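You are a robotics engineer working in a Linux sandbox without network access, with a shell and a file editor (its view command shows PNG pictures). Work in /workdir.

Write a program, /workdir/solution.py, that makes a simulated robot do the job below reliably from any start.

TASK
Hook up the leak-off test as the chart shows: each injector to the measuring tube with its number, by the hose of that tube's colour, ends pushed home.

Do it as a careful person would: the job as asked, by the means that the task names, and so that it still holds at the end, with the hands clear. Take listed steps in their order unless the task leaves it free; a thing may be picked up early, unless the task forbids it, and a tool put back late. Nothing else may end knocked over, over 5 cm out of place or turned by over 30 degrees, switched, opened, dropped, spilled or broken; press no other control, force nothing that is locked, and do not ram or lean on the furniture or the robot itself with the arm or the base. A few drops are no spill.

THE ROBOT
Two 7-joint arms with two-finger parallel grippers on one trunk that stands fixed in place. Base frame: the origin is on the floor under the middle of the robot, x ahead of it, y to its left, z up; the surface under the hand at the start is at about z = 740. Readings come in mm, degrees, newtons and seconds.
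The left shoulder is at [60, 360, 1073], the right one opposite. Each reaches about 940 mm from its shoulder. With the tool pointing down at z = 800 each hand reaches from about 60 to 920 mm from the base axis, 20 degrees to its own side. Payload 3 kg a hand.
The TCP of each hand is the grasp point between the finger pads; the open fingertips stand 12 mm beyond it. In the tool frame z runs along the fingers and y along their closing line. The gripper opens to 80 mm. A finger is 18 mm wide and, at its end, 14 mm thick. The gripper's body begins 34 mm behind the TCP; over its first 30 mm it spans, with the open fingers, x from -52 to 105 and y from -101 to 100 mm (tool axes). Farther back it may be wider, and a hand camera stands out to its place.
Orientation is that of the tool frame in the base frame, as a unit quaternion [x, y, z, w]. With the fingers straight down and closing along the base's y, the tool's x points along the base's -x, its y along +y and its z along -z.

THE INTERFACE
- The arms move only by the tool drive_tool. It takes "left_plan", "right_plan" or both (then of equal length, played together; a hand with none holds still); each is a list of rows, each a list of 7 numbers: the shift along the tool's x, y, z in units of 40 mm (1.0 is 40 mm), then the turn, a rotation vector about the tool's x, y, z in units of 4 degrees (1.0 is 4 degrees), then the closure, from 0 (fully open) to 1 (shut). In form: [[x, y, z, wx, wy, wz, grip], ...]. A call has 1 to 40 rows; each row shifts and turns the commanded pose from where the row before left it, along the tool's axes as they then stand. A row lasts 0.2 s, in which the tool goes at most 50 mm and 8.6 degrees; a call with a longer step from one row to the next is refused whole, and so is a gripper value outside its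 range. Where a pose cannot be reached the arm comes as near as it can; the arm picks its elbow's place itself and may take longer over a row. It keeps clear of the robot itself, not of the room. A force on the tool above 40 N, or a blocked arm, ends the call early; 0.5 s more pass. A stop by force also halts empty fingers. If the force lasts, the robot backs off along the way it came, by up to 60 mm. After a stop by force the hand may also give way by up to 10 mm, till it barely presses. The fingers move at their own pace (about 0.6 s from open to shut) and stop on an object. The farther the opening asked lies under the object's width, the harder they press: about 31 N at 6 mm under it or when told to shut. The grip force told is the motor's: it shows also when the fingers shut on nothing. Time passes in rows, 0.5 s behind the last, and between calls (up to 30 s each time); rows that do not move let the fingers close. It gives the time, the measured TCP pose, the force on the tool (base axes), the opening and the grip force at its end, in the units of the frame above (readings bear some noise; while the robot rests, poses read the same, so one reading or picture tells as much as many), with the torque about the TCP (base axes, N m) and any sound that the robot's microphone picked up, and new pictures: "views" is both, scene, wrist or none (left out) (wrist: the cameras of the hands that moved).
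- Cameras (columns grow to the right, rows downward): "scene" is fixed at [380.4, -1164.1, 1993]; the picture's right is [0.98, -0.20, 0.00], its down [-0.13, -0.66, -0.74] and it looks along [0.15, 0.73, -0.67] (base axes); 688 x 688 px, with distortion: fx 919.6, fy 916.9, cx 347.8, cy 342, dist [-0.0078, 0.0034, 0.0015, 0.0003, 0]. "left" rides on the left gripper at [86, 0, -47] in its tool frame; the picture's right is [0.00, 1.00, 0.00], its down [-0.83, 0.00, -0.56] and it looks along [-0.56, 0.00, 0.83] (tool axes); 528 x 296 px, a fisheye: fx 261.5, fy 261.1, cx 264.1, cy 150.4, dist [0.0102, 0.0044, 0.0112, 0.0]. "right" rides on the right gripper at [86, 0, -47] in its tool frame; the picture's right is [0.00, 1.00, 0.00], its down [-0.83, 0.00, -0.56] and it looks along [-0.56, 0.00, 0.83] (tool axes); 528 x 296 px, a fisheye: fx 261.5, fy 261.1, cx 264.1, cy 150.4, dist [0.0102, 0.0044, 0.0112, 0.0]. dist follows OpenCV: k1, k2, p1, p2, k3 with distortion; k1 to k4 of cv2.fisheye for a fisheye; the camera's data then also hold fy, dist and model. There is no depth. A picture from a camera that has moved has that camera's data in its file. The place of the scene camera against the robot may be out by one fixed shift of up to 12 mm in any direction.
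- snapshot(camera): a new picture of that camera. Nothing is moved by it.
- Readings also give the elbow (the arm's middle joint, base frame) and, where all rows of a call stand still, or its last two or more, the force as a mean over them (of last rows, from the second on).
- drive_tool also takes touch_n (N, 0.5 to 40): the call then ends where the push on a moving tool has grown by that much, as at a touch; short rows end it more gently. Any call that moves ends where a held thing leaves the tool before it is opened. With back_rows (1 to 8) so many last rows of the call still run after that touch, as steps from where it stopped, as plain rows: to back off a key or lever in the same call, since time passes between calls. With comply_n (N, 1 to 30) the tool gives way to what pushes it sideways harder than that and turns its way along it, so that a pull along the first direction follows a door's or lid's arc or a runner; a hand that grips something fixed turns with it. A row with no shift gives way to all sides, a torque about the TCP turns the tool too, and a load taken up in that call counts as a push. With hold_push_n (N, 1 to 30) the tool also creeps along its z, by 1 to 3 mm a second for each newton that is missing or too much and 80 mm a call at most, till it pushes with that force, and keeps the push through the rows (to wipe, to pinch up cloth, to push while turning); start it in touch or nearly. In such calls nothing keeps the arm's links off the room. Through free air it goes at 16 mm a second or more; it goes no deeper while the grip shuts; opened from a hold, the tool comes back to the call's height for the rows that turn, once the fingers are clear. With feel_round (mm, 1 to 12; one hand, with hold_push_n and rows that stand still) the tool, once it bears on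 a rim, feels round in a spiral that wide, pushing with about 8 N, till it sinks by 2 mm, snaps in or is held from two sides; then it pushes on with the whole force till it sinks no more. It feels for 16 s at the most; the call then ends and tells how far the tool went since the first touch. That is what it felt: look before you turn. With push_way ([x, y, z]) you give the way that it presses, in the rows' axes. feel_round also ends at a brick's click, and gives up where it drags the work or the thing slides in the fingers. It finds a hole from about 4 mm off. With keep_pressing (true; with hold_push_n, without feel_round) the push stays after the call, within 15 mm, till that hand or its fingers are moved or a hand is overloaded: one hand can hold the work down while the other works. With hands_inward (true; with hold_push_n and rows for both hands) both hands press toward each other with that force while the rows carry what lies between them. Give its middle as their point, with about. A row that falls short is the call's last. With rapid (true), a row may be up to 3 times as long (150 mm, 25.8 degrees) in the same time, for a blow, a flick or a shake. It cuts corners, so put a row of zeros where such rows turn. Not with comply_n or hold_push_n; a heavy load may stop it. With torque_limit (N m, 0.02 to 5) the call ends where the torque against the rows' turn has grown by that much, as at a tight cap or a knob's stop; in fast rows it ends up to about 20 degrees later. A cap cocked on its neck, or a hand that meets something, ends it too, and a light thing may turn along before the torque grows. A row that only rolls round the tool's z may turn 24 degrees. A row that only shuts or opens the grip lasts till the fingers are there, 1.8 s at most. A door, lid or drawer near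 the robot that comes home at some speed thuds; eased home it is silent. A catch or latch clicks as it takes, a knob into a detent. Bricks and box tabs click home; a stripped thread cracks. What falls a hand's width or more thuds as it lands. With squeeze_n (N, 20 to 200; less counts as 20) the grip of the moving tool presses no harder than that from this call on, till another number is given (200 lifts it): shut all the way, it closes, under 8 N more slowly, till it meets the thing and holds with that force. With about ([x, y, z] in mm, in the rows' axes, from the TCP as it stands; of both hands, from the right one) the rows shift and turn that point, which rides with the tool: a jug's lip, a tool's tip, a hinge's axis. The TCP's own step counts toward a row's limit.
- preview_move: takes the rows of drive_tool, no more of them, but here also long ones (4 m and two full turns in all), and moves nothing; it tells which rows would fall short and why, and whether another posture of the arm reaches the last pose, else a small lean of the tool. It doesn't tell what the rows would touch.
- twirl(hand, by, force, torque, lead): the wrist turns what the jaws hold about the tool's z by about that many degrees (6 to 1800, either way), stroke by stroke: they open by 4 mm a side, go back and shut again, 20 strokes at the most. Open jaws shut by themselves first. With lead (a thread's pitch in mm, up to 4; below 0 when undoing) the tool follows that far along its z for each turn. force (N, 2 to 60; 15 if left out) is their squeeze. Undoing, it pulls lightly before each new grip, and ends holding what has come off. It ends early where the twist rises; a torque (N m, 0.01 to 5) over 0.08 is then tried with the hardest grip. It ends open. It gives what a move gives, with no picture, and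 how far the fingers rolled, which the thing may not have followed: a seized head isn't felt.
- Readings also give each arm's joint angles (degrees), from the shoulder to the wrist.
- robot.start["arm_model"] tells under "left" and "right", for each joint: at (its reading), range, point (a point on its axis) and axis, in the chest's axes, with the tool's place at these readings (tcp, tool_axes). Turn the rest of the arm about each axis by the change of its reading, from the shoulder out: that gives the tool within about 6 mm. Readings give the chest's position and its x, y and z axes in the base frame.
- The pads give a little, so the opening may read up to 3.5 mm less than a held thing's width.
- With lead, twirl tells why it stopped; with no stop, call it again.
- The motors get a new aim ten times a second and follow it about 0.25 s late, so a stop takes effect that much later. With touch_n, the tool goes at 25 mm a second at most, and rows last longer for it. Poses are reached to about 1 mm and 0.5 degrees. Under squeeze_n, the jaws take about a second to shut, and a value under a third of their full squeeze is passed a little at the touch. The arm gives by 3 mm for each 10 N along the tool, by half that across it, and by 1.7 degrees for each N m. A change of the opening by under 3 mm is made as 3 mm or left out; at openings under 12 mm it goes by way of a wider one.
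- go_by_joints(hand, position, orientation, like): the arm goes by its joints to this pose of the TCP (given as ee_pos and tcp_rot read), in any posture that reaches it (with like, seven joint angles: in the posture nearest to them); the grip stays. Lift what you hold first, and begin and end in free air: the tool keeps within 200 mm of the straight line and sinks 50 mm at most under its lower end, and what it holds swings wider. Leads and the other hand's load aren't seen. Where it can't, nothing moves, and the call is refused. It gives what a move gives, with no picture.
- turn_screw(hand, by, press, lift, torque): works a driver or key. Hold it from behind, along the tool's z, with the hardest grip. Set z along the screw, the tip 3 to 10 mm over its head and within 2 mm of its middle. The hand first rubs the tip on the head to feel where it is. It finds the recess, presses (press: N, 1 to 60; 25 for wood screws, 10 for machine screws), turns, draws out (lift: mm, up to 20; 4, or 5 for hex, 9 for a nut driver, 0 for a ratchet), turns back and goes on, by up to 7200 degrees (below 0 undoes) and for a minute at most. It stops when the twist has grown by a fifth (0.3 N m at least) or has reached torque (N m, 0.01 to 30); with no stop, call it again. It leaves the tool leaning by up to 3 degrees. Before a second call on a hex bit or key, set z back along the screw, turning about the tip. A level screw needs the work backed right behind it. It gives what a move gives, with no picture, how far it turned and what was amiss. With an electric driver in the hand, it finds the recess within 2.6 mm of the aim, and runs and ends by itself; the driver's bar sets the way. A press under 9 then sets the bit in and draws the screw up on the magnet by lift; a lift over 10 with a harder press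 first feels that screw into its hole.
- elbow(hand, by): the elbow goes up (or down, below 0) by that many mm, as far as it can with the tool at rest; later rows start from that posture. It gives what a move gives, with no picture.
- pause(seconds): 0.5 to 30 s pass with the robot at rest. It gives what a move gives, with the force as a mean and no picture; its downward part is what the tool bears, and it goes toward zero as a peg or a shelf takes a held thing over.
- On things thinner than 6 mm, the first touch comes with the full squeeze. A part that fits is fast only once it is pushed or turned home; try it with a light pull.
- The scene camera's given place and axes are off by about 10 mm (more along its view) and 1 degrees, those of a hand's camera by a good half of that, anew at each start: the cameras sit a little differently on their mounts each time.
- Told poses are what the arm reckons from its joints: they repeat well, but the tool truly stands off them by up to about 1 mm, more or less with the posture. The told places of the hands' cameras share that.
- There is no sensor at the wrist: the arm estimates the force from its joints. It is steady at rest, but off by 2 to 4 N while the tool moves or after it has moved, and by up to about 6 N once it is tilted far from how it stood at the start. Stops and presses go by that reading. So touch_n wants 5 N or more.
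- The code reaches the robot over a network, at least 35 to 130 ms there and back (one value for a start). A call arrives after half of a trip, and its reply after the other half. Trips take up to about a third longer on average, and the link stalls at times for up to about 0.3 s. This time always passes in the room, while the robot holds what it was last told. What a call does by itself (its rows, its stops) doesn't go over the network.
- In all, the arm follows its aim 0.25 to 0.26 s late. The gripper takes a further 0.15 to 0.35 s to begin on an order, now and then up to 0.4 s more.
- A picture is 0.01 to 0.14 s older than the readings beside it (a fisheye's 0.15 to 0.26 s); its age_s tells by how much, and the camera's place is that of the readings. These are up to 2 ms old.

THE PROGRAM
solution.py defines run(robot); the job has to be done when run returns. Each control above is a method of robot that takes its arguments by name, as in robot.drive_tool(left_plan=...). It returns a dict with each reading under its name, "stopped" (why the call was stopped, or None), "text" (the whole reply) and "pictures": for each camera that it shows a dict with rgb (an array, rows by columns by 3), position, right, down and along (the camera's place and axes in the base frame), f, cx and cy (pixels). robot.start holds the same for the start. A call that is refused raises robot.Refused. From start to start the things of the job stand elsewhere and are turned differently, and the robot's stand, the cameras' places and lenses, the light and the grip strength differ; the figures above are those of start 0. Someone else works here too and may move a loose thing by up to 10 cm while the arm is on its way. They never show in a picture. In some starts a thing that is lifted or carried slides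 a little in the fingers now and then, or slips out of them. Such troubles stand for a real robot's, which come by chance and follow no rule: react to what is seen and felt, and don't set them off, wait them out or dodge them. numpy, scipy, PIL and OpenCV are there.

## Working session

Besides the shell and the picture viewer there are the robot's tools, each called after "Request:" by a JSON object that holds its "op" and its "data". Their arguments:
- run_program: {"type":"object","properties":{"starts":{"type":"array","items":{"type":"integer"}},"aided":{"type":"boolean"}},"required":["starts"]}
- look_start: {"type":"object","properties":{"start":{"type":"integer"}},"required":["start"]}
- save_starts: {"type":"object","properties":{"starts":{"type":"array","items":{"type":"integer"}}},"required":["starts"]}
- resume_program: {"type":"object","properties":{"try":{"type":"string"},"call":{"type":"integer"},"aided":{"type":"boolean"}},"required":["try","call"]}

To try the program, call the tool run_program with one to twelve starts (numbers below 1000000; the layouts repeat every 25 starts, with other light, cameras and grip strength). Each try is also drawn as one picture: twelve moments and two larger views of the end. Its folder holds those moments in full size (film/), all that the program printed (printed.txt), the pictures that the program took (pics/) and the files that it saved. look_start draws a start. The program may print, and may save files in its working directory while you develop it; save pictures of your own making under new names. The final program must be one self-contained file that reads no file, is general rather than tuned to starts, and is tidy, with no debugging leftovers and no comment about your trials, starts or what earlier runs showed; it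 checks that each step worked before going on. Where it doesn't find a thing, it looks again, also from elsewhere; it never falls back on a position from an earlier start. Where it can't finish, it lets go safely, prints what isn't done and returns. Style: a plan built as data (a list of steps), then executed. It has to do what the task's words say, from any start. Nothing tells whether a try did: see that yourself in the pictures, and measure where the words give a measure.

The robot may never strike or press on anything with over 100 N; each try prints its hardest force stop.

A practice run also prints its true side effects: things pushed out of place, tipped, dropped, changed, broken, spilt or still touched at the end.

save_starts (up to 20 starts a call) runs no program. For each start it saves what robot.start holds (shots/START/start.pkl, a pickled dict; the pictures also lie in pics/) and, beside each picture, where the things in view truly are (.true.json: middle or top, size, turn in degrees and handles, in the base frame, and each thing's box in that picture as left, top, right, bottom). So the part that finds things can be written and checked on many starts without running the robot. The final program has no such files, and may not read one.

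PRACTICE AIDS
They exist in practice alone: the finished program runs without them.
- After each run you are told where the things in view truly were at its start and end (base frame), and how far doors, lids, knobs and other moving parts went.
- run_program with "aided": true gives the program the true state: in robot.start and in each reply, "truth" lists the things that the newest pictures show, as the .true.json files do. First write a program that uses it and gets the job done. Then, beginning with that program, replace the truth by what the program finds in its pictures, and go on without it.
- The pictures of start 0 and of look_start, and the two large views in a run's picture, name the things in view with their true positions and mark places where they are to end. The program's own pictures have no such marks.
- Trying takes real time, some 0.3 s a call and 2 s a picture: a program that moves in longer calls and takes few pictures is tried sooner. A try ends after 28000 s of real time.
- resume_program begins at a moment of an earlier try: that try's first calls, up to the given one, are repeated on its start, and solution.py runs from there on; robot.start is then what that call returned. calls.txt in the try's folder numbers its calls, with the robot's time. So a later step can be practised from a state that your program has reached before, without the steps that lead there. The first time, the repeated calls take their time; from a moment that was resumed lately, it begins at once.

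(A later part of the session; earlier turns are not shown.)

```bash
cd /workdir && ls && wc -l src/*.py && cat dev/build.sh
```

```text
dev
pics
runs
shots
solution.py
src
src_019
src_021
src_old
src_v3
start0
v
  151 src/1_base.py
  308 src/2_see.py
  209 src/3_arm.py
  426 src/4_job.py
 1094 total
#!/bin/bash
cd /workdir
python3 - "$1" <<'P'
import sys,glob
s='\n\n\n'.join(open(f).read().strip('\n') for f in sorted(glob.glob('src/*.py')))+'\n'
if sys.argv[1]=='dbg': s+=open('dev/debug.py').read()
open('solution.py','w').write(s)
compile(s,'solution.py','exec')
P
```

```bash
cd /workdir && cat src/1_base.py src/3_arm.py
```

```text
"""Hooks up the injector leak-off test.

The hand cameras locate the tube and injector ports, and are calibrated on them.  One hand
lifts a hose off the bench until its ends dangle.  The hands then take the two ends in the
air, the right one pushes its end into the tube and the left one its end into the injector.
Lengths are in mm, angles in degrees, positions in the base frame.
"""
import itertools
from copy import copy
from dataclasses import dataclass, replace

import cv2
import numpy as np
from scipy.ndimage import gaussian_filter, maximum_filter
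from scipy.optimize import least_squares, linear_sum_assignment
from scipy.spatial.transform import Rotation

X, Y, Z = np.eye(3)
COLOURS = ('red', 'blue', 'yellow', 'green')

BENCH = 740.0
RADIUS, HALF, TIP = 7.0, 13.0, 10.0     # a hose end: radius and half length of its sleeve, length of its tip
TIP_RADIUS, HOSE_RADIUS = 2.25, 2.5
CRUISE = 1000.0                         # the tool clears the kit and its hoses at this height
HOIST = 1410.0                          # a hose held at this height dangles clear of them
SPACING = {'tube': 42.0, 'injector': 65.0}
HEIGHT = {'tube': 135.0, 'injector': 125.0}
SOLIDS = {                              # boxes about the middle of each row of ports
    'tube': [((0, -86, -135), (28, 86, 12)), ((-24, -100, -135), (51, 100, -128))],
    'injector': [((-45, -136, -125), (45, 136, -61)), ((-60, -156, -125), (60, 156, -118)),
                 ((-30, -110, -65), (30, 110, -52)), ((-16, -114, -65), (30, 114, 0))],
}


class Setback(Exception):
    """An attempt did not work; the step may be tried again."""


def unit(vector):
    return vector / max(np.linalg.norm(vector), 1e-9)


def gap(a, b):
    return float(np.linalg.norm(np.subtract(a, b)))


def wrap(angle):
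    return (angle + 180.0) % 360.0 - 180.0


def heading(yaw, rise=0.0):
    yaw, rise = np.radians([yaw, rise])
    return np.array([np.cos(yaw) * np.cos(rise), np.sin(yaw) * np.cos(rise), np.sin(rise)])


def bearing(vector):
    return float(np.degrees(np.arctan2(vector[1], vector[0])))


def frame(yaw):
    return np.stack([heading(yaw), heading(yaw + 90), Z], axis=1)


def corners(low, high):
    return np.array(list(itertools.product(*zip(low, high))), float)


def grid(*ranges):
    return np.stack(np.meshgrid(*ranges, indexing='ij'), axis=-1).astype(float)


@dataclass
class Pose:
    """A tool pose. With a positive pitch the fingers lean toward yaw; roll tips the hand about that heading."""
    position: np.ndarray
    yaw: float = 0.0
    pitch: float = 0.0
    roll: float = 0.0

    @property
    def angles(self):
        return np.array([self.yaw, self.pitch, self.roll])

    @property
    def axes(self):
        return Rotation.from_euler('ZXY', [self.yaw, self.roll, 180 - self.pitch], degrees=True).as_matrix()

    def shifted(self, shift):
        return replace(self, position=self.position + shift)

    def at_height(self, z):
        return self.shifted(Z * (z - self.position[2]))

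    def toward(self, other, share):
        return Pose(self.position + share * (other.position - self.position),
                    *(self.angles + share * (other.angles - self.angles)))

    def steps_to(self, other, step, turn):
        return int(max(gap(self.position, other.position) / step, abs(self.angles - other.angles).sum() / turn)) + 1


@dataclass
class End:
    """A hose end: the middle of its sleeve, and the way its tip points."""
    colour: str
    centre: np.ndarray
    axis: np.ndarray
    score: float = 0.0

    def moved(self, axes, shift):
        return replace(self, centre=axes @ self.centre + shift, axis=axes @ self.axis)


@dataclass
class Port:
    kind: str
    number: int
    mouth: np.ndarray
    yaw: float
    colour: str
    done: bool = False

    @property
    def inward(self):
        return heading(self.yaw) if self.kind == 'tube' else -Z

    @property
    def seat(self):
        """The hose end as it sits in this port."""
        return End(self.colour, self.mouth - HALF * self.inward, self.inward)

    def __str__(self):
        return f'{self.colour} hose to {self.kind} {self.number}'


@dataclass
class Row:
    """The four ports of the rack or of the injector block."""
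    kind: str
    centre: np.ndarray
    yaw: float = 0.0

    @property
    def mouths(self):
        return self.centre + np.outer(np.arange(4) - 1.5, heading(self.yaw + 90)) * SPACING[self.kind]

    def clearance(self, points):
        """The least distance from the points to the solid parts that carry this row."""
        local = (points - self.centre) @ frame(self.yaw)
        return min(np.linalg.norm(local - np.clip(local, low, high), axis=1).min()
                   for low, high in SOLIDS[self.kind])
# ---------------------------------------------------------------- the arms

def lattice(low, high, step=14):
    return grid(*[np.linspace(a, b, int((b - a) // step) + 2) for a, b in zip(low, high)]).reshape(-1, 3)


def finger_boxes(opening):
    """The pads and their brackets, as pairs of opposite corners in the tool frame."""
    half = opening / 2
    return [np.array(box) * (1, side, 1) for side in (-1, 1)
            for box in (((-9.5, half, -8), (9.5, half + 14, 12)), ((-11, half + 3, -34), (11, half + 30, -8)))]


HAND = np.vstack([lattice((-32, -101, -100), (32, 101, -34), 22), lattice((-52, -30, -110), (105, 30, -40), 22),
                  *[lattice(*np.sort(box, axis=0), 12) for box in finger_boxes(20)]])
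GRIP = End('', np.array([3.0, 0.0, 9.0]), heading(0, 32))   # how a hose end is to lie in the tool frame


def pose_for(end, yaw, held=GRIP, roll=0.0):
    """The tool pose at this yaw and roll in which an end that is held so comes to be where this one is."""
    ahead, _, up = end.axis @ Pose(end.centre, yaw, 180, roll).axes
    pose = Pose(end.centre, yaw, np.degrees(np.arctan2(ahead, -up) + np.arctan2(held.axis[0], held.axis[2])), roll)
    return pose.shifted(-pose.axes @ held.centre)


def viewing_pose(point, yaw):
    """The tool pose at this yaw whose camera sees a dangling end from close by."""
    return Pose(point - 80 * heading(yaw) + 55 * Z, yaw, 22)


def taking_pose(end, yaw):
    """The tool pose at this yaw that grips a dangling end squarely."""
    _, left, up = end.axis @ frame(yaw)
    return pose_for(end, yaw, roll=np.degrees(np.arctan2(left, -up)))


class Arm:
    """The readings of one arm, where it was last told to be, and what it holds."""

    def __init__(self, hand, start):
        self.hand = hand
        self.side = 1 if hand == 'left' else -1
        self.shoulder = np.array([60.0, 360.0 * self.side, 1073.0])
        self.mount = np.zeros(6)
        self.gape = 80.0
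        self.held = None    # a hose end in the tool frame, as long as it lies fit for plugging
        self.pose = Pose(np.zeros(3))
        self.read(start)
        self.resync()

    def read(self, reply):
        self.position = np.array(reply[f'{self.hand}_ee_pos'], float)
        self.axes = Rotation.from_quat(reply[f'{self.hand}_tcp_rot']).as_matrix()
        self.force = np.array(reply[f'{self.hand}_force'], float)
        self.opening = reply[f'{self.hand}_opening']
        self.swivel = reply[f'{self.hand}_joint angles'][2]
        if not self.on_sleeve:
            self.held = None

    @property
    def loaded(self):
        return self.gape == 0 and self.opening > 1.8

    @property
    def on_sleeve(self):
        return self.gape == 0 and abs(self.opening - 2 * RADIUS + 1.2) < 2.2

    def resync(self):
        yaw, roll, turn = Rotation.from_matrix(self.axes).as_euler('ZXY', degrees=True)
        self.pose = Pose(self.position, self.pose.yaw + wrap(yaw - self.pose.yaw), wrap(180 - turn), roll)
        self.aim = self.position, self.axes

    @property
    def lag(self):
        """How far the hand stands off its aim; added to a pose nearby, it makes up for that."""
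        return self.pose.position - self.position

    def unwound(self, pose):
        """The same pose with its yaw inside the range of this wrist."""
        return replace(pose, yaw=wrap(pose.yaw + 60 * self.side) - 60 * self.side)

    def slack(self, pose):
        """A rough measure of how far inside this arm's reach a pose lies."""
        wrist = pose.position - 207 * pose.axes[:, 2] - self.shoulder
        spin = 160 - abs(self.unwound(pose).yaw + 60 * self.side)
        return min(705 - np.hypot(np.hypot(*wrist[:2]) - 88, wrist[2]), 3 * spin)

    def wrist_bend(self, pose):
        """How far the fingers point inward out of the arm's plane; with too little of it, the wrist may turn over."""
        return pose.axes[:, 2] @ heading(bearing(pose.position - self.shoulder) - 90 * self.side)

    def row_to(self, pose):
        """The next row of a plan, which takes the aim on to this pose."""
        position, axes = self.aim
        shift = (pose.position - position) @ axes / 40
        spin = Rotation.from_matrix(axes.T @ pose.axes).as_rotvec(degrees=True) / 4
        self.pose, self.aim = pose, (pose.position, pose.axes)
        return [float(value) for value in (*shift, *spin, 1 - self.gape / 80)]

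    def over_to(self, goal):
        """A path that rises, crosses above everything on the bench, and comes down."""
        return [pose.at_height(max(pose.position[2], CRUISE)) for pose in (self.pose, goal)] + [goal]

    def backed(self, distance):
        return self.pose.shifted(-distance * self.pose.axes[:, 2])

    def facing(self, x, aside, z, pitch, yaw=80.0):
        """A pose so far to this arm's own side, with the fingers toward the other side."""
        return Pose(np.array([x, aside * self.side, z]), -yaw * self.side, pitch)


def plans_for(paths, step, turn):
    """The rows that take each arm's aim along its path, in step, with a last row to settle."""
    plans = {f'{arm.hand}_plan': [] for arm in paths}
    for goals in list(zip(*paths.values())) + [[path[-1] for path in paths.values()]]:
        legs = [(arm, arm.pose, arm.unwound(goal)) for arm, goal in zip(paths, goals)]
        count = max(start.steps_to(goal, step, turn) for _, start, goal in legs)
        for arm, start, goal in legs:
            plans[f'{arm.hand}_plan'] += [arm.row_to(start.toward(goal, (i + 1) / count)) for i in range(count)]
    return plans


class Rig:
    """Plays paths of tool poses on one arm or on both, and takes pictures."""

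    def __init__(self, robot):
        self.robot = robot
        self.left, self.right = self.arms = [Arm(hand, robot.start) for hand in ('left', 'right')]
        self.sounds = ''

    def other(self, arm):
        return self.right if arm is self.left else self.left

    def call(self, control, **arguments):
        try:
            reply = getattr(self.robot, control)(**arguments)
        except self.robot.Refused as refusal:
            for arm in self.arms:
                arm.resync()
            raise Setback(f'{control} was refused: {refusal}')
        for arm in self.arms:
            arm.read(reply)
        self.sounds += ''.join(line for line in reply['text'].splitlines() if line.startswith('heard'))
        return reply['stopped']

    def drive(self, paths, step=44.0, turn=8.0, **options):
        """Plays a path for each of these arms, in step; returns why it was stopped, if it was."""
        plans = plans_for(paths, step, turn)
        for first in range(0, max(map(len, plans.values())), 40):
            stopped = self.call('drive_tool', **{name: rows[first:first + 40] for name, rows in plans.items()}, **options)
            if stopped:
                for arm in paths:
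                    arm.resync()
                return stopped
        return None

    def reaches(self, arm, path):
        return 'every row is in reach' in self.robot.preview_move(**plans_for({copy(arm): path}, 100, 20))['text']

    def move(self, paths, step=44.0, turn=8.0, tolerance=4.5):
        """Plays paths through free air, and checks that the hands arrived and lost nothing."""
        loaded = [arm for arm in self.arms if arm.loaded]
        goals = {arm: path[-1:] for arm, path in paths.items()}
        for arm, (goal,) in goals.items():
            if arm.position[2] > CRUISE - 50 and gap(arm.position, goal.position) > 150:
                self.raise_elbow(arm)
        for plan in (paths, goals):
            stopped = self.drive(plan, step, turn)
            if not all(arm.loaded for arm in loaded):
                raise Setback('the hose slipped out of the fingers')
            if stopped:
                raise Setback(f'the move was stopped: {stopped}')
            misses = {arm: np.linalg.norm(arm.lag) for arm in paths}
            for arm in paths:
                if misses[arm] > 4.5:
                    arm.resync()
            if max(misses.values()) < tolerance:
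                return
        arm = max(misses, key=misses.get)
        if not self.drive({arm: [arm.pose.at_height(max(arm.position[2], CRUISE + 120))]}, step=20):
            self.go_upright(arm, arm.facing(600, max(arm.side * arm.position[1], 100), max(arm.position[2], CRUISE + 120), 28))
        raise Setback('a hand did not get where it was sent')

    def raise_elbow(self, arm):
        """The elbow sinks sideways as the hand turns, which would bring joints to their ends in time."""
        if 25 < abs(arm.swivel) < 85:
            self.call('elbow', hand=arm.hand, by=400)
            arm.resync()

    def go_upright(self, arm, pose):
        """Goes by the joints to a pose in free air, which undoes any twist of shoulder or wrist."""
        self.call('go_by_joints', hand=arm.hand, position=pose.position.tolist(),
                  orientation=Rotation.from_matrix(pose.axes).as_quat().tolist(), like=[0, 20, 0, 105, 0, 60, -45])
        arm.pose = arm.unwound(pose)
        arm.resync()

    def jaws(self, arm, gape):
        if gape != arm.gape:
            arm.gape = gape
            self.call('drive_tool', **{f'{arm.hand}_plan': [[0.0] * 6 + [1 - gape / 80]]})

    def look(self, arm):
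        picture = self.robot.snapshot(camera=arm.hand)['pictures'][arm.hand]
        fingers = [arm.position + corners(*box) @ arm.axes.T for box in finger_boxes(arm.opening)]
        return View(picture, arm.hand, arm.mount, fingers if arm.gape else ())

    def look_from(self, arm, path, step=44.0):
        self.move({arm: path}, step, tolerance=80)
        return self.look(arm)
```

```bash
cd /workdir && cat src/2_see.py
```

```text
# ---------------------------------------------------------------- pictures

def ramp(values, low, high):
    return np.clip((values - low) / (high - low), 0.0, 1.0)


class View:
    """A picture of a hand camera, with its fisheye model and its colour maps."""

    def __init__(self, picture, hand, mount, fingers=()):
        self.hand = hand
        self.rgb = np.asarray(picture['rgb'])
        self.focal = np.array([picture['f'], picture['fy']])
        self.middle = np.array([picture['cx'], picture['cy']])
        self.dist = np.asarray(picture['dist'], float)
        self.told_eye = np.asarray(picture['position'], float)
        self.told_axes = np.stack([picture['right'], picture['down'], picture['along']], axis=1)
        self.remount(mount)
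        self.open = 1.0 - self.cover(fingers)
        self.smooth = cv2.GaussianBlur(self.rgb.astype(np.float32), (0, 0), 0.7) + 4.0
        self.paint = self.colour_maps()

    def remount(self, mount):
        """Applies a correction of the camera's place and turn on its mount."""
        self.eye = self.told_eye + self.told_axes @ mount[:3]
        self.axes = self.told_axes @ Rotation.from_rotvec(mount[3:], degrees=True).as_matrix()

    def stretch(self, angle):
        return 1.0 + sum(k * angle ** (2 * i + 2) for i, k in enumerate(self.dist))

    def project(self, points):
        local = (points - self.eye) @ self.axes
        off = np.maximum(np.hypot(local[..., 0], local[..., 1]), 1e-9)
        angle = np.arctan2(off, local[..., 2])
        return self.middle + self.focal * local[..., :2] * (angle * self.stretch(angle) / off)[..., None]

    def rays(self, pixels):
        plane = (np.asarray(pixels, float) - self.middle) / self.focal
        off = angle = np.maximum(np.linalg.norm(plane, axis=-1, keepdims=True), 1e-9)
        for _ in range(6):
            angle = off / self.stretch(angle)
        return np.concatenate([plane * np.sin(angle) / off, np.cos(angle)], axis=-1) @ self.axes.T

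    def on_level(self, pixels, z):
        rays = self.rays(pixels)
        return self.eye + rays * (z - self.eye[2]) / np.minimum(rays[..., 2:], -1e-3)

    def sample(self, image, points):
        pixels = self.project(points).astype(np.float32).reshape(-1, points.shape[-2], 2)
        return cv2.remap(image, pixels, None, cv2.INTER_LINEAR).reshape(points.shape[:-1] + image.shape[2:])

    def cover(self, bodies):
        """A mask of the pixels that convex bodies, each given by its corners, take up."""
        mask = np.zeros(self.rgb.shape[:2], np.uint8)
        for body in bodies:
            pairs = np.array(list(itertools.combinations(body, 2)))
            points = np.linspace(pairs[:, 0], pairs[:, 1], 6).reshape(-1, 3)
            points = points[(points - self.eye) @ self.axes[:, 2] > 5]
            if len(points) > 2:
                cv2.fillConvexPoly(mask, cv2.convexHull(np.round(self.project(points)).astype(np.int32)), 1)
        return mask.astype(np.float32)

    def colour_maps(self):
        red, blue = (np.log(self.smooth[..., channel] / self.smooth[..., 1]) for channel in (0, 2))
        lit = ramp(self.smooth.max(axis=2), 22, 36)
        yellow = -blue - 1.25 * red
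        maps = {
            'red': ramp(red + 0.35 * blue, 0.34, 0.72) * ramp(blue, -0.85, -0.6),
            'blue': ramp(blue - 0.5 * red, 0.12, 0.48) * ramp(-red, -0.25, -0.05),
            'yellow': ramp(yellow, 0.26, 0.7) * ramp(red, -0.15, -0.03),
            'green': ramp(-red, -0.02, 0.4) * ramp(-blue, 0.1, 0.25),
            'wood': ramp(red, 0.1, 0.17) * ramp(-blue, 0.16, 0.24) * ramp(-abs(yellow - 0.05), -0.36, -0.24),
        }
        maps = {name: image * lit for name, image in maps.items()}
        maps['hose'] = np.max([maps[colour] for colour in COLOURS], axis=0)
        return maps


# ---------------------------------------------------------------- finding the ports

def dark_dots(rgb):
    """The middles of small dark spots on a plain pale ground."""
    grey = cv2.GaussianBlur(cv2.cvtColor(rgb, cv2.COLOR_RGB2GRAY).astype(np.float32), (0, 0), 0.6)
    square = np.ones((3, 3), np.uint8)
    dots = []
    for size in (7, 13, 21):
        disc = cv2.getStructuringElement(cv2.MORPH_ELLIPSE, (size, size))
        ground = cv2.morphologyEx(grey, cv2.MORPH_CLOSE, disc)
        depth = (ground - grey) / (ground + 5) * (ground > 40)
        peaks = (depth >= cv2.dilate(depth, disc)) & (depth > 0.3)
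        for row, column in np.argwhere(peaks[size:-size, size:-size]) + size:
            if any(abs(column - u) + abs(row - v) < 5 for u, v in dots):
                continue
            window = np.s_[row - size:row + size + 1, column - size:column + size + 1]
            patch, low = grey[window], grey[row, column]
            labels = cv2.connectedComponents((patch < (ground[row, column] + low) / 2).astype(np.uint8))[1]
            spot = (labels == labels[size, size]).astype(np.uint8)
            if spot.sum() > spot[1:-1, 1:-1].sum():
                continue
            spot = cv2.dilate(spot, square)
            rim = cv2.dilate(spot, square) > spot
            level, tint = np.median(patch[rim]), np.median(rgb[window][rim], axis=0)
            if patch[rim].std() > 0.16 * level or np.ptp(tint) > 0.42 * tint.max() or low > 0.68 * level:
                continue
            weight = ramp(-patch, -0.9 * level, -0.8 * low - 0.2 * level) * spot
            rows, columns = np.mgrid[window]
            dots.append((np.average(columns, weights=weight), np.average(rows, weights=weight)))
    return np.array(dots).reshape(-1, 2)


def rows_seen(view, dots, kind):
    """Every run of four dots that is spaced like this kind of port."""
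    points = view.on_level(dots, BENCH + HEIGHT[kind])
    points = points[(np.linalg.norm(points - view.eye, axis=1) < 420) & (points[:, 0] > 550)]
    for first, last in itertools.permutations(points, 2):
        step = (last - first) / 3
        if abs(np.linalg.norm(step) / SPACING[kind] - 1) < 0.12 and abs(step[0]) < 0.4 * step[1]:
            if sum(np.linalg.norm(points - first - i * step, axis=1).min() for i in (1, 2)) < 5:
                yield Row(kind, (first + last) / 2, bearing(step) - 90)


def agreed_row(sightings, kind):
    """The row of ports that at least two pictures agree on, or None."""
    found = [(view, row) for view, dots in sightings for row in rows_seen(view, dots, kind)]
    groups = [[(view, row) for view, row in found if gap(row.centre, seed.centre) < 16] for _, seed in found]
    group = max(groups, key=lambda group: len({view for view, _ in group}), default=[])
    if len({view for view, _ in group}) < 2:
        return None
    return Row(kind, np.mean([row.centre for _, row in group], axis=0), np.mean([row.yaw for _, row in group]))


def adjust(sightings, rows):
    """Fits the rows and both camera mounts to all the dots.

    Returns the rows, the mounts and how many dots each camera contributed.
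    """
    def unpack(x):
        fitted = [Row(row.kind, x[12 + 4 * i:15 + 4 * i], x[15 + 4 * i]) for i, row in enumerate(rows)]
        mounts = {'left': x[:6], 'right': x[6:12]}
        for view, _ in sightings:
            view.remount(mounts[view.hand])
        return fitted, mounts, np.vstack([row.mouths for row in fitted])

    def misfit(x, matches):
        fitted, _, mouths = unpack(x)
        errors = [(view.project(mouths[which]) - dots).ravel() for view, which, dots in matches]
        heights = [row.centre[2] - BENCH - HEIGHT[row.kind] for row in fitted]
        return np.concatenate(errors + [x[:12] * np.tile([0.06] * 3 + [0.6] * 3, 2), heights])

    x = np.concatenate([np.zeros(12)] + [[*row.centre, row.yaw] for row in rows])
    for gate, scale in ((20, 4.0), (8, 1.0), (2.5, 0.5)):
        mouths, matches = unpack(x)[2], []
        for view, dots in sightings:
            if len(dots):
                distances = np.linalg.norm(view.project(mouths)[:, None] - dots, axis=2)
                which = np.nonzero(distances.min(axis=1) < gate)[0]
                matches.append((view, which, dots[distances.argmin(axis=1)[which]]))
        x = least_squares(misfit, x, args=(matches,), loss='cauchy', f_scale=scale).x
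    counts = {hand: sum(len(which) for view, which, _ in matches if view.hand == hand) for hand in ('left', 'right')}
    return (*unpack(x)[:2], counts)


def hole_offset(view, port):
    """How far off its known place the port's hole shows, or None if it is not seen."""
    side = unit(np.cross(port.inward, view.eye - port.mouth))
    ring = np.array([heading(angle)[:2] for angle in range(0, 360, 30)]) @ (side, np.cross(side, port.inward))
    shifts = grid(*[np.arange(-3.5, 3.6, 0.2)] * 2).reshape(-1, 2) @ (port.inward, side)
    hole, rim = (view.sample(view.smooth.max(axis=2), port.mouth + shifts[:, None] + radius * ring) for radius in (1.5, 5.5))
    depth = 1 - hole.mean(axis=1) / (np.percentile(rim, 20, axis=1) + 1)
    return shifts[depth.argmax()] if depth.max() > 0.15 else None


def tube_colours(views, rack):
    """The colour of each tube, read from its label on top of the rack."""
    patch = np.array([(x, y, 12) for x in range(5, 24, 3) for y in range(-12, 13, 3)]) @ frame(rack.yaw).T
    votes = np.array([[sum(view.sample(view.paint[colour], mouth + patch).mean() for view in views)
                       for colour in COLOURS] for mouth in rack.mouths])
    return [COLOURS[i] for i in linear_sum_assignment(-votes)[1]]


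# ---------------------------------------------------------------- finding the hose ends

def outline(eye, end):
    """Points on the sleeve's outline as seen from eye, six on each flank and each face, and their normals."""
    side = unit(np.cross(end.axis, eye - end.centre))
    up = np.cross(side, end.axis)
    angles = np.radians([25, 40, 53, 127, 140, 155])[:, None]
    points = [end.centre + way * RADIUS * side + np.outer(np.linspace(-10, 10, 6), end.axis) for way in (-1, 1)]
    tangents = [np.tile(way * end.axis, (6, 1)) for way in (-1, 1)]
    for way in (-1, 1):
        rim = -up if way * (eye - end.centre) @ end.axis > HALF else up
        points.append(end.centre + way * HALF * end.axis + RADIUS * (np.cos(angles) * side + np.sin(angles) * rim))
        tangents.append(way * (np.sin(angles) * -side + np.cos(angles) * rim))
    points = np.vstack(points)
    normals = np.cross(np.vstack(tangents), eye - points)
    return points, normals / np.linalg.norm(normals, axis=1, keepdims=True)


def edges(view, end, width):
    """Looks for the sleeve's edge within width of each point of its outline.

    Returns how far outside the points it lies, and how clear it is there, from 0 to 1.
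    """
    points, normals = outline(view.eye, end)
    pixel = max(gap(view.eye, end.centre) / view.focal[0], 0.5)
    margins = np.arange(-round(width / pixel) - 3, round(width / pixel) + 4) * pixel
    rgb, paint, free = (view.sample(image, points + margins[:, None, None] * normals)
                        for image in (view.smooth, view.paint[end.colour], view.open))
    step = np.linalg.norm(rgb[4:-2] - rgb[2:-4], axis=-1) / (np.linalg.norm(rgb[:3].mean(axis=0), axis=-1) + 40)
    strength = step * np.maximum(paint[:-6], paint[1:-5]) * (1 - 0.75 * paint[6:]) * free.min(axis=0) + 1e-3
    return margins[3:-3] @ strength ** 3 / np.sum(strength ** 3, axis=0), ramp(strength.max(axis=0), 0.02, 0.14)


def likeness(view, end, width=1.0):
    """How well the picture shows a sleeve there, from 0 to 1."""
    parts = edges(view, end, width)[1].reshape(4, -1).mean(axis=1)
    core = view.sample(view.paint[end.colour], (outline(view.eye, end)[0] + end.centre) / 2).mean()
    return float((parts.mean() * 0.7 + np.sort(parts)[1] * 0.3) * ramp(core, 0.2, 0.7))


def fit_end(views, end):
    """Fits the sleeve's outline to the pictures, starting from a guess.

    The flanks give its axis and the front face its place along that; the tail hides the rear face.
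    """
    flank, front = (np.tile(np.repeat(parts, 6), len(views)) for parts in ((1, 1, 0, 0), (0, 0, 0, 1)))
    for width in (5, 4, 3, 2, 1.5, 1.5):
        offsets, clarity = np.hstack([edges(view, end, width) for view in views])
        points, normals = np.hstack([outline(view.eye, end) for view in views])
        across = np.linalg.svd(end.axis[None])[2][1:] / HALF
        slopes = np.hstack([normals, normals @ across.T * (flank * ((points - end.centre) @ end.axis))[:, None]])
        change = np.zeros(5)
        for _ in range(5):
            weights = (flank + front) * clarity / (1 + ((slopes @ change - offsets) / (0.3 * width)) ** 2)
            change = np.linalg.solve(slopes.T * weights @ slopes + 0.05 * np.eye(5), slopes.T * weights @ offsets)
        end = End(end.colour, end.centre + change[:3], unit(end.axis + change[3:] @ across))
    return replace(end, score=float(np.mean([likeness(view, end) for view in views])))


def held_offset(view, end):
    """How far off an end between the fingers shows, along its axis and sideways, by the edges of its front part."""
    side = unit(np.cross(end.axis, view.eye - end.centre))
    marks = [((HALF, *RADIUS * heading(angle)[:2]), (0, *heading(angle + 90)[:2]))
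             for angle in (30, 45, 60, 75, 105, 120, 135, 150, 210, 225, 240, 300, 315, 330)]
    marks += [((along, way * radius, 0), X) for way in (-1, 1)
              for along, radius in ((6, RADIUS), (8, RADIUS), (10, RADIUS), (17, TIP_RADIUS), (20, TIP_RADIUS))]
    marks += [((HALF + TIP, aside, 0), Y) for aside in (-1, 0, 1)]
    points, tangents = np.transpose(marks, (1, 0, 2)) @ (end.axis, side, np.cross(side, end.axis))
    normals = np.array([unit(np.cross(tangent, view.eye - end.centre - point)) for point, tangent in zip(points, tangents)])
    shares = grid(np.linspace(-1, 1, 65), np.linspace(-1, 1, 25)).reshape(-1, 2)
    shifts = shares @ (8 * end.axis, 3 * side)
    inner, outer = (view.sample(view.smooth, end.centre + shifts[:, None] + points + way * normals) for way in (-0.5, 0.5))
    contrast = np.linalg.norm(outer - inner, axis=-1) / (np.linalg.norm(outer + inner, axis=-1) + 60)
    return shifts[np.argmax(np.sqrt(contrast).mean(axis=1) * (1 - 0.15 * np.sum(shares ** 2, axis=1)))]


def dangling_ends(views, colour, middle, reach, step):
    """The ends of this colour that hang within reach of a point, the clearest first."""
    points = middle + grid(*[np.arange(-half, half + 1, step) for half in reach])
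    votes = []
    for view in views:
        mask = cv2.resize(view.paint[colour] * view.open, None, fx=2, fy=2) > 0.4
        depth = cv2.resize(cv2.distanceTransform(mask.astype(np.uint8), cv2.DIST_L2, 5) / 2, view.open.shape[::-1])
        radius = view.sample(depth, points) * np.linalg.norm(points - view.eye, axis=-1) / view.focal[0]
        votes.append(ramp(radius, 2.0, 6.5) * (0.5 + 0.5 * ramp(-radius, -12, -9)))
    votes = gaussian_filter(np.sum(votes, axis=0) - 0.8 * np.max(votes, axis=0), 2.5 / step)
    peaks = (votes >= maximum_filter(votes, int(24 / step) | 1)) & (votes > 0.1)
    axes = [-Z] + [heading(yaw, -58) for yaw in range(0, 360, 60)]
    centres = points[peaks][np.argsort(-votes[peaks])[:5]]
    ends = [fit_end(views, End(colour, centre, axis)) for centre in centres for axis in axes]
    ends = [end for end in ends if end.score > 0.5 and end.axis[2] < -0.4 and (abs(end.centre - middle) < reach).all()]
    ends.sort(key=lambda end: -end.score)
    return [end for i, end in enumerate(ends) if all(gap(end.centre, other.centre) > 20 for other in ends[:i])]


# ---------------------------------------------------------------- finding a hose on the bench

@dataclass
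class Piece:
    """A straight piece of hose: how clearly it is seen, and how much lies where the fingers would go."""
    centre: np.ndarray
    yaw: float
    score: float
    clutter: float


def band_kernels(yaw, pitch):
    """Averaging kernels along a line: over a hose, just beside it, and under the two fingers."""
    along, across = np.abs(grid(*[np.arange(-32, 33, pitch)] * 2, [0])[:, :, 0] @ frame(yaw)).transpose(2, 0, 1)[:2]
    bands = [ramp(-along, -length - pitch, -length) * ramp(-abs(across - middle), -width - pitch, -width)
             for length, middle, width in ((10, 0, 0.5), (8, 5.5, 0.5), (10.5, 16.5, 8))]
    return [band / band.sum() for band in bands]


def find_pieces(views, colour, middle, reach, pitch=1.0):
    """The pieces of a hose that all these pictures show at the height of middle, within reach of it."""
    points = middle + grid(np.arange(-reach[0], reach[0], pitch), np.arange(-reach[1], reach[1], pitch), [0])[:, :, 0]
    own, wood, hose = ([view.sample(view.paint[name] * view.open, points) for view in views]
                       for name in (colour, 'wood', 'hose'))
    taken = np.maximum(np.mean(hose, axis=0), 0.4 * (1 - np.max(wood, axis=0)))
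    yaws, scores, clutter = np.arange(0, 180, 7.5), [], []
    for yaw in yaws:
        over, beside, fingers = band_kernels(yaw, pitch)
        scores.append(np.min([cv2.filter2D(image, -1, over - beside) for image in own], axis=0))
        clutter.append(cv2.filter2D(taken, -1, fingers))
    best, score = np.argmax(scores, axis=0), np.max(scores, axis=0)
    peaks = np.argwhere((score >= maximum_filter(score, 4)) & (score > 0.45))
    return [Piece(points[i, j], yaws[best[i, j]], float(score[i, j]), float(clutter[best[i, j]][i, j])) for i, j in peaks]
```

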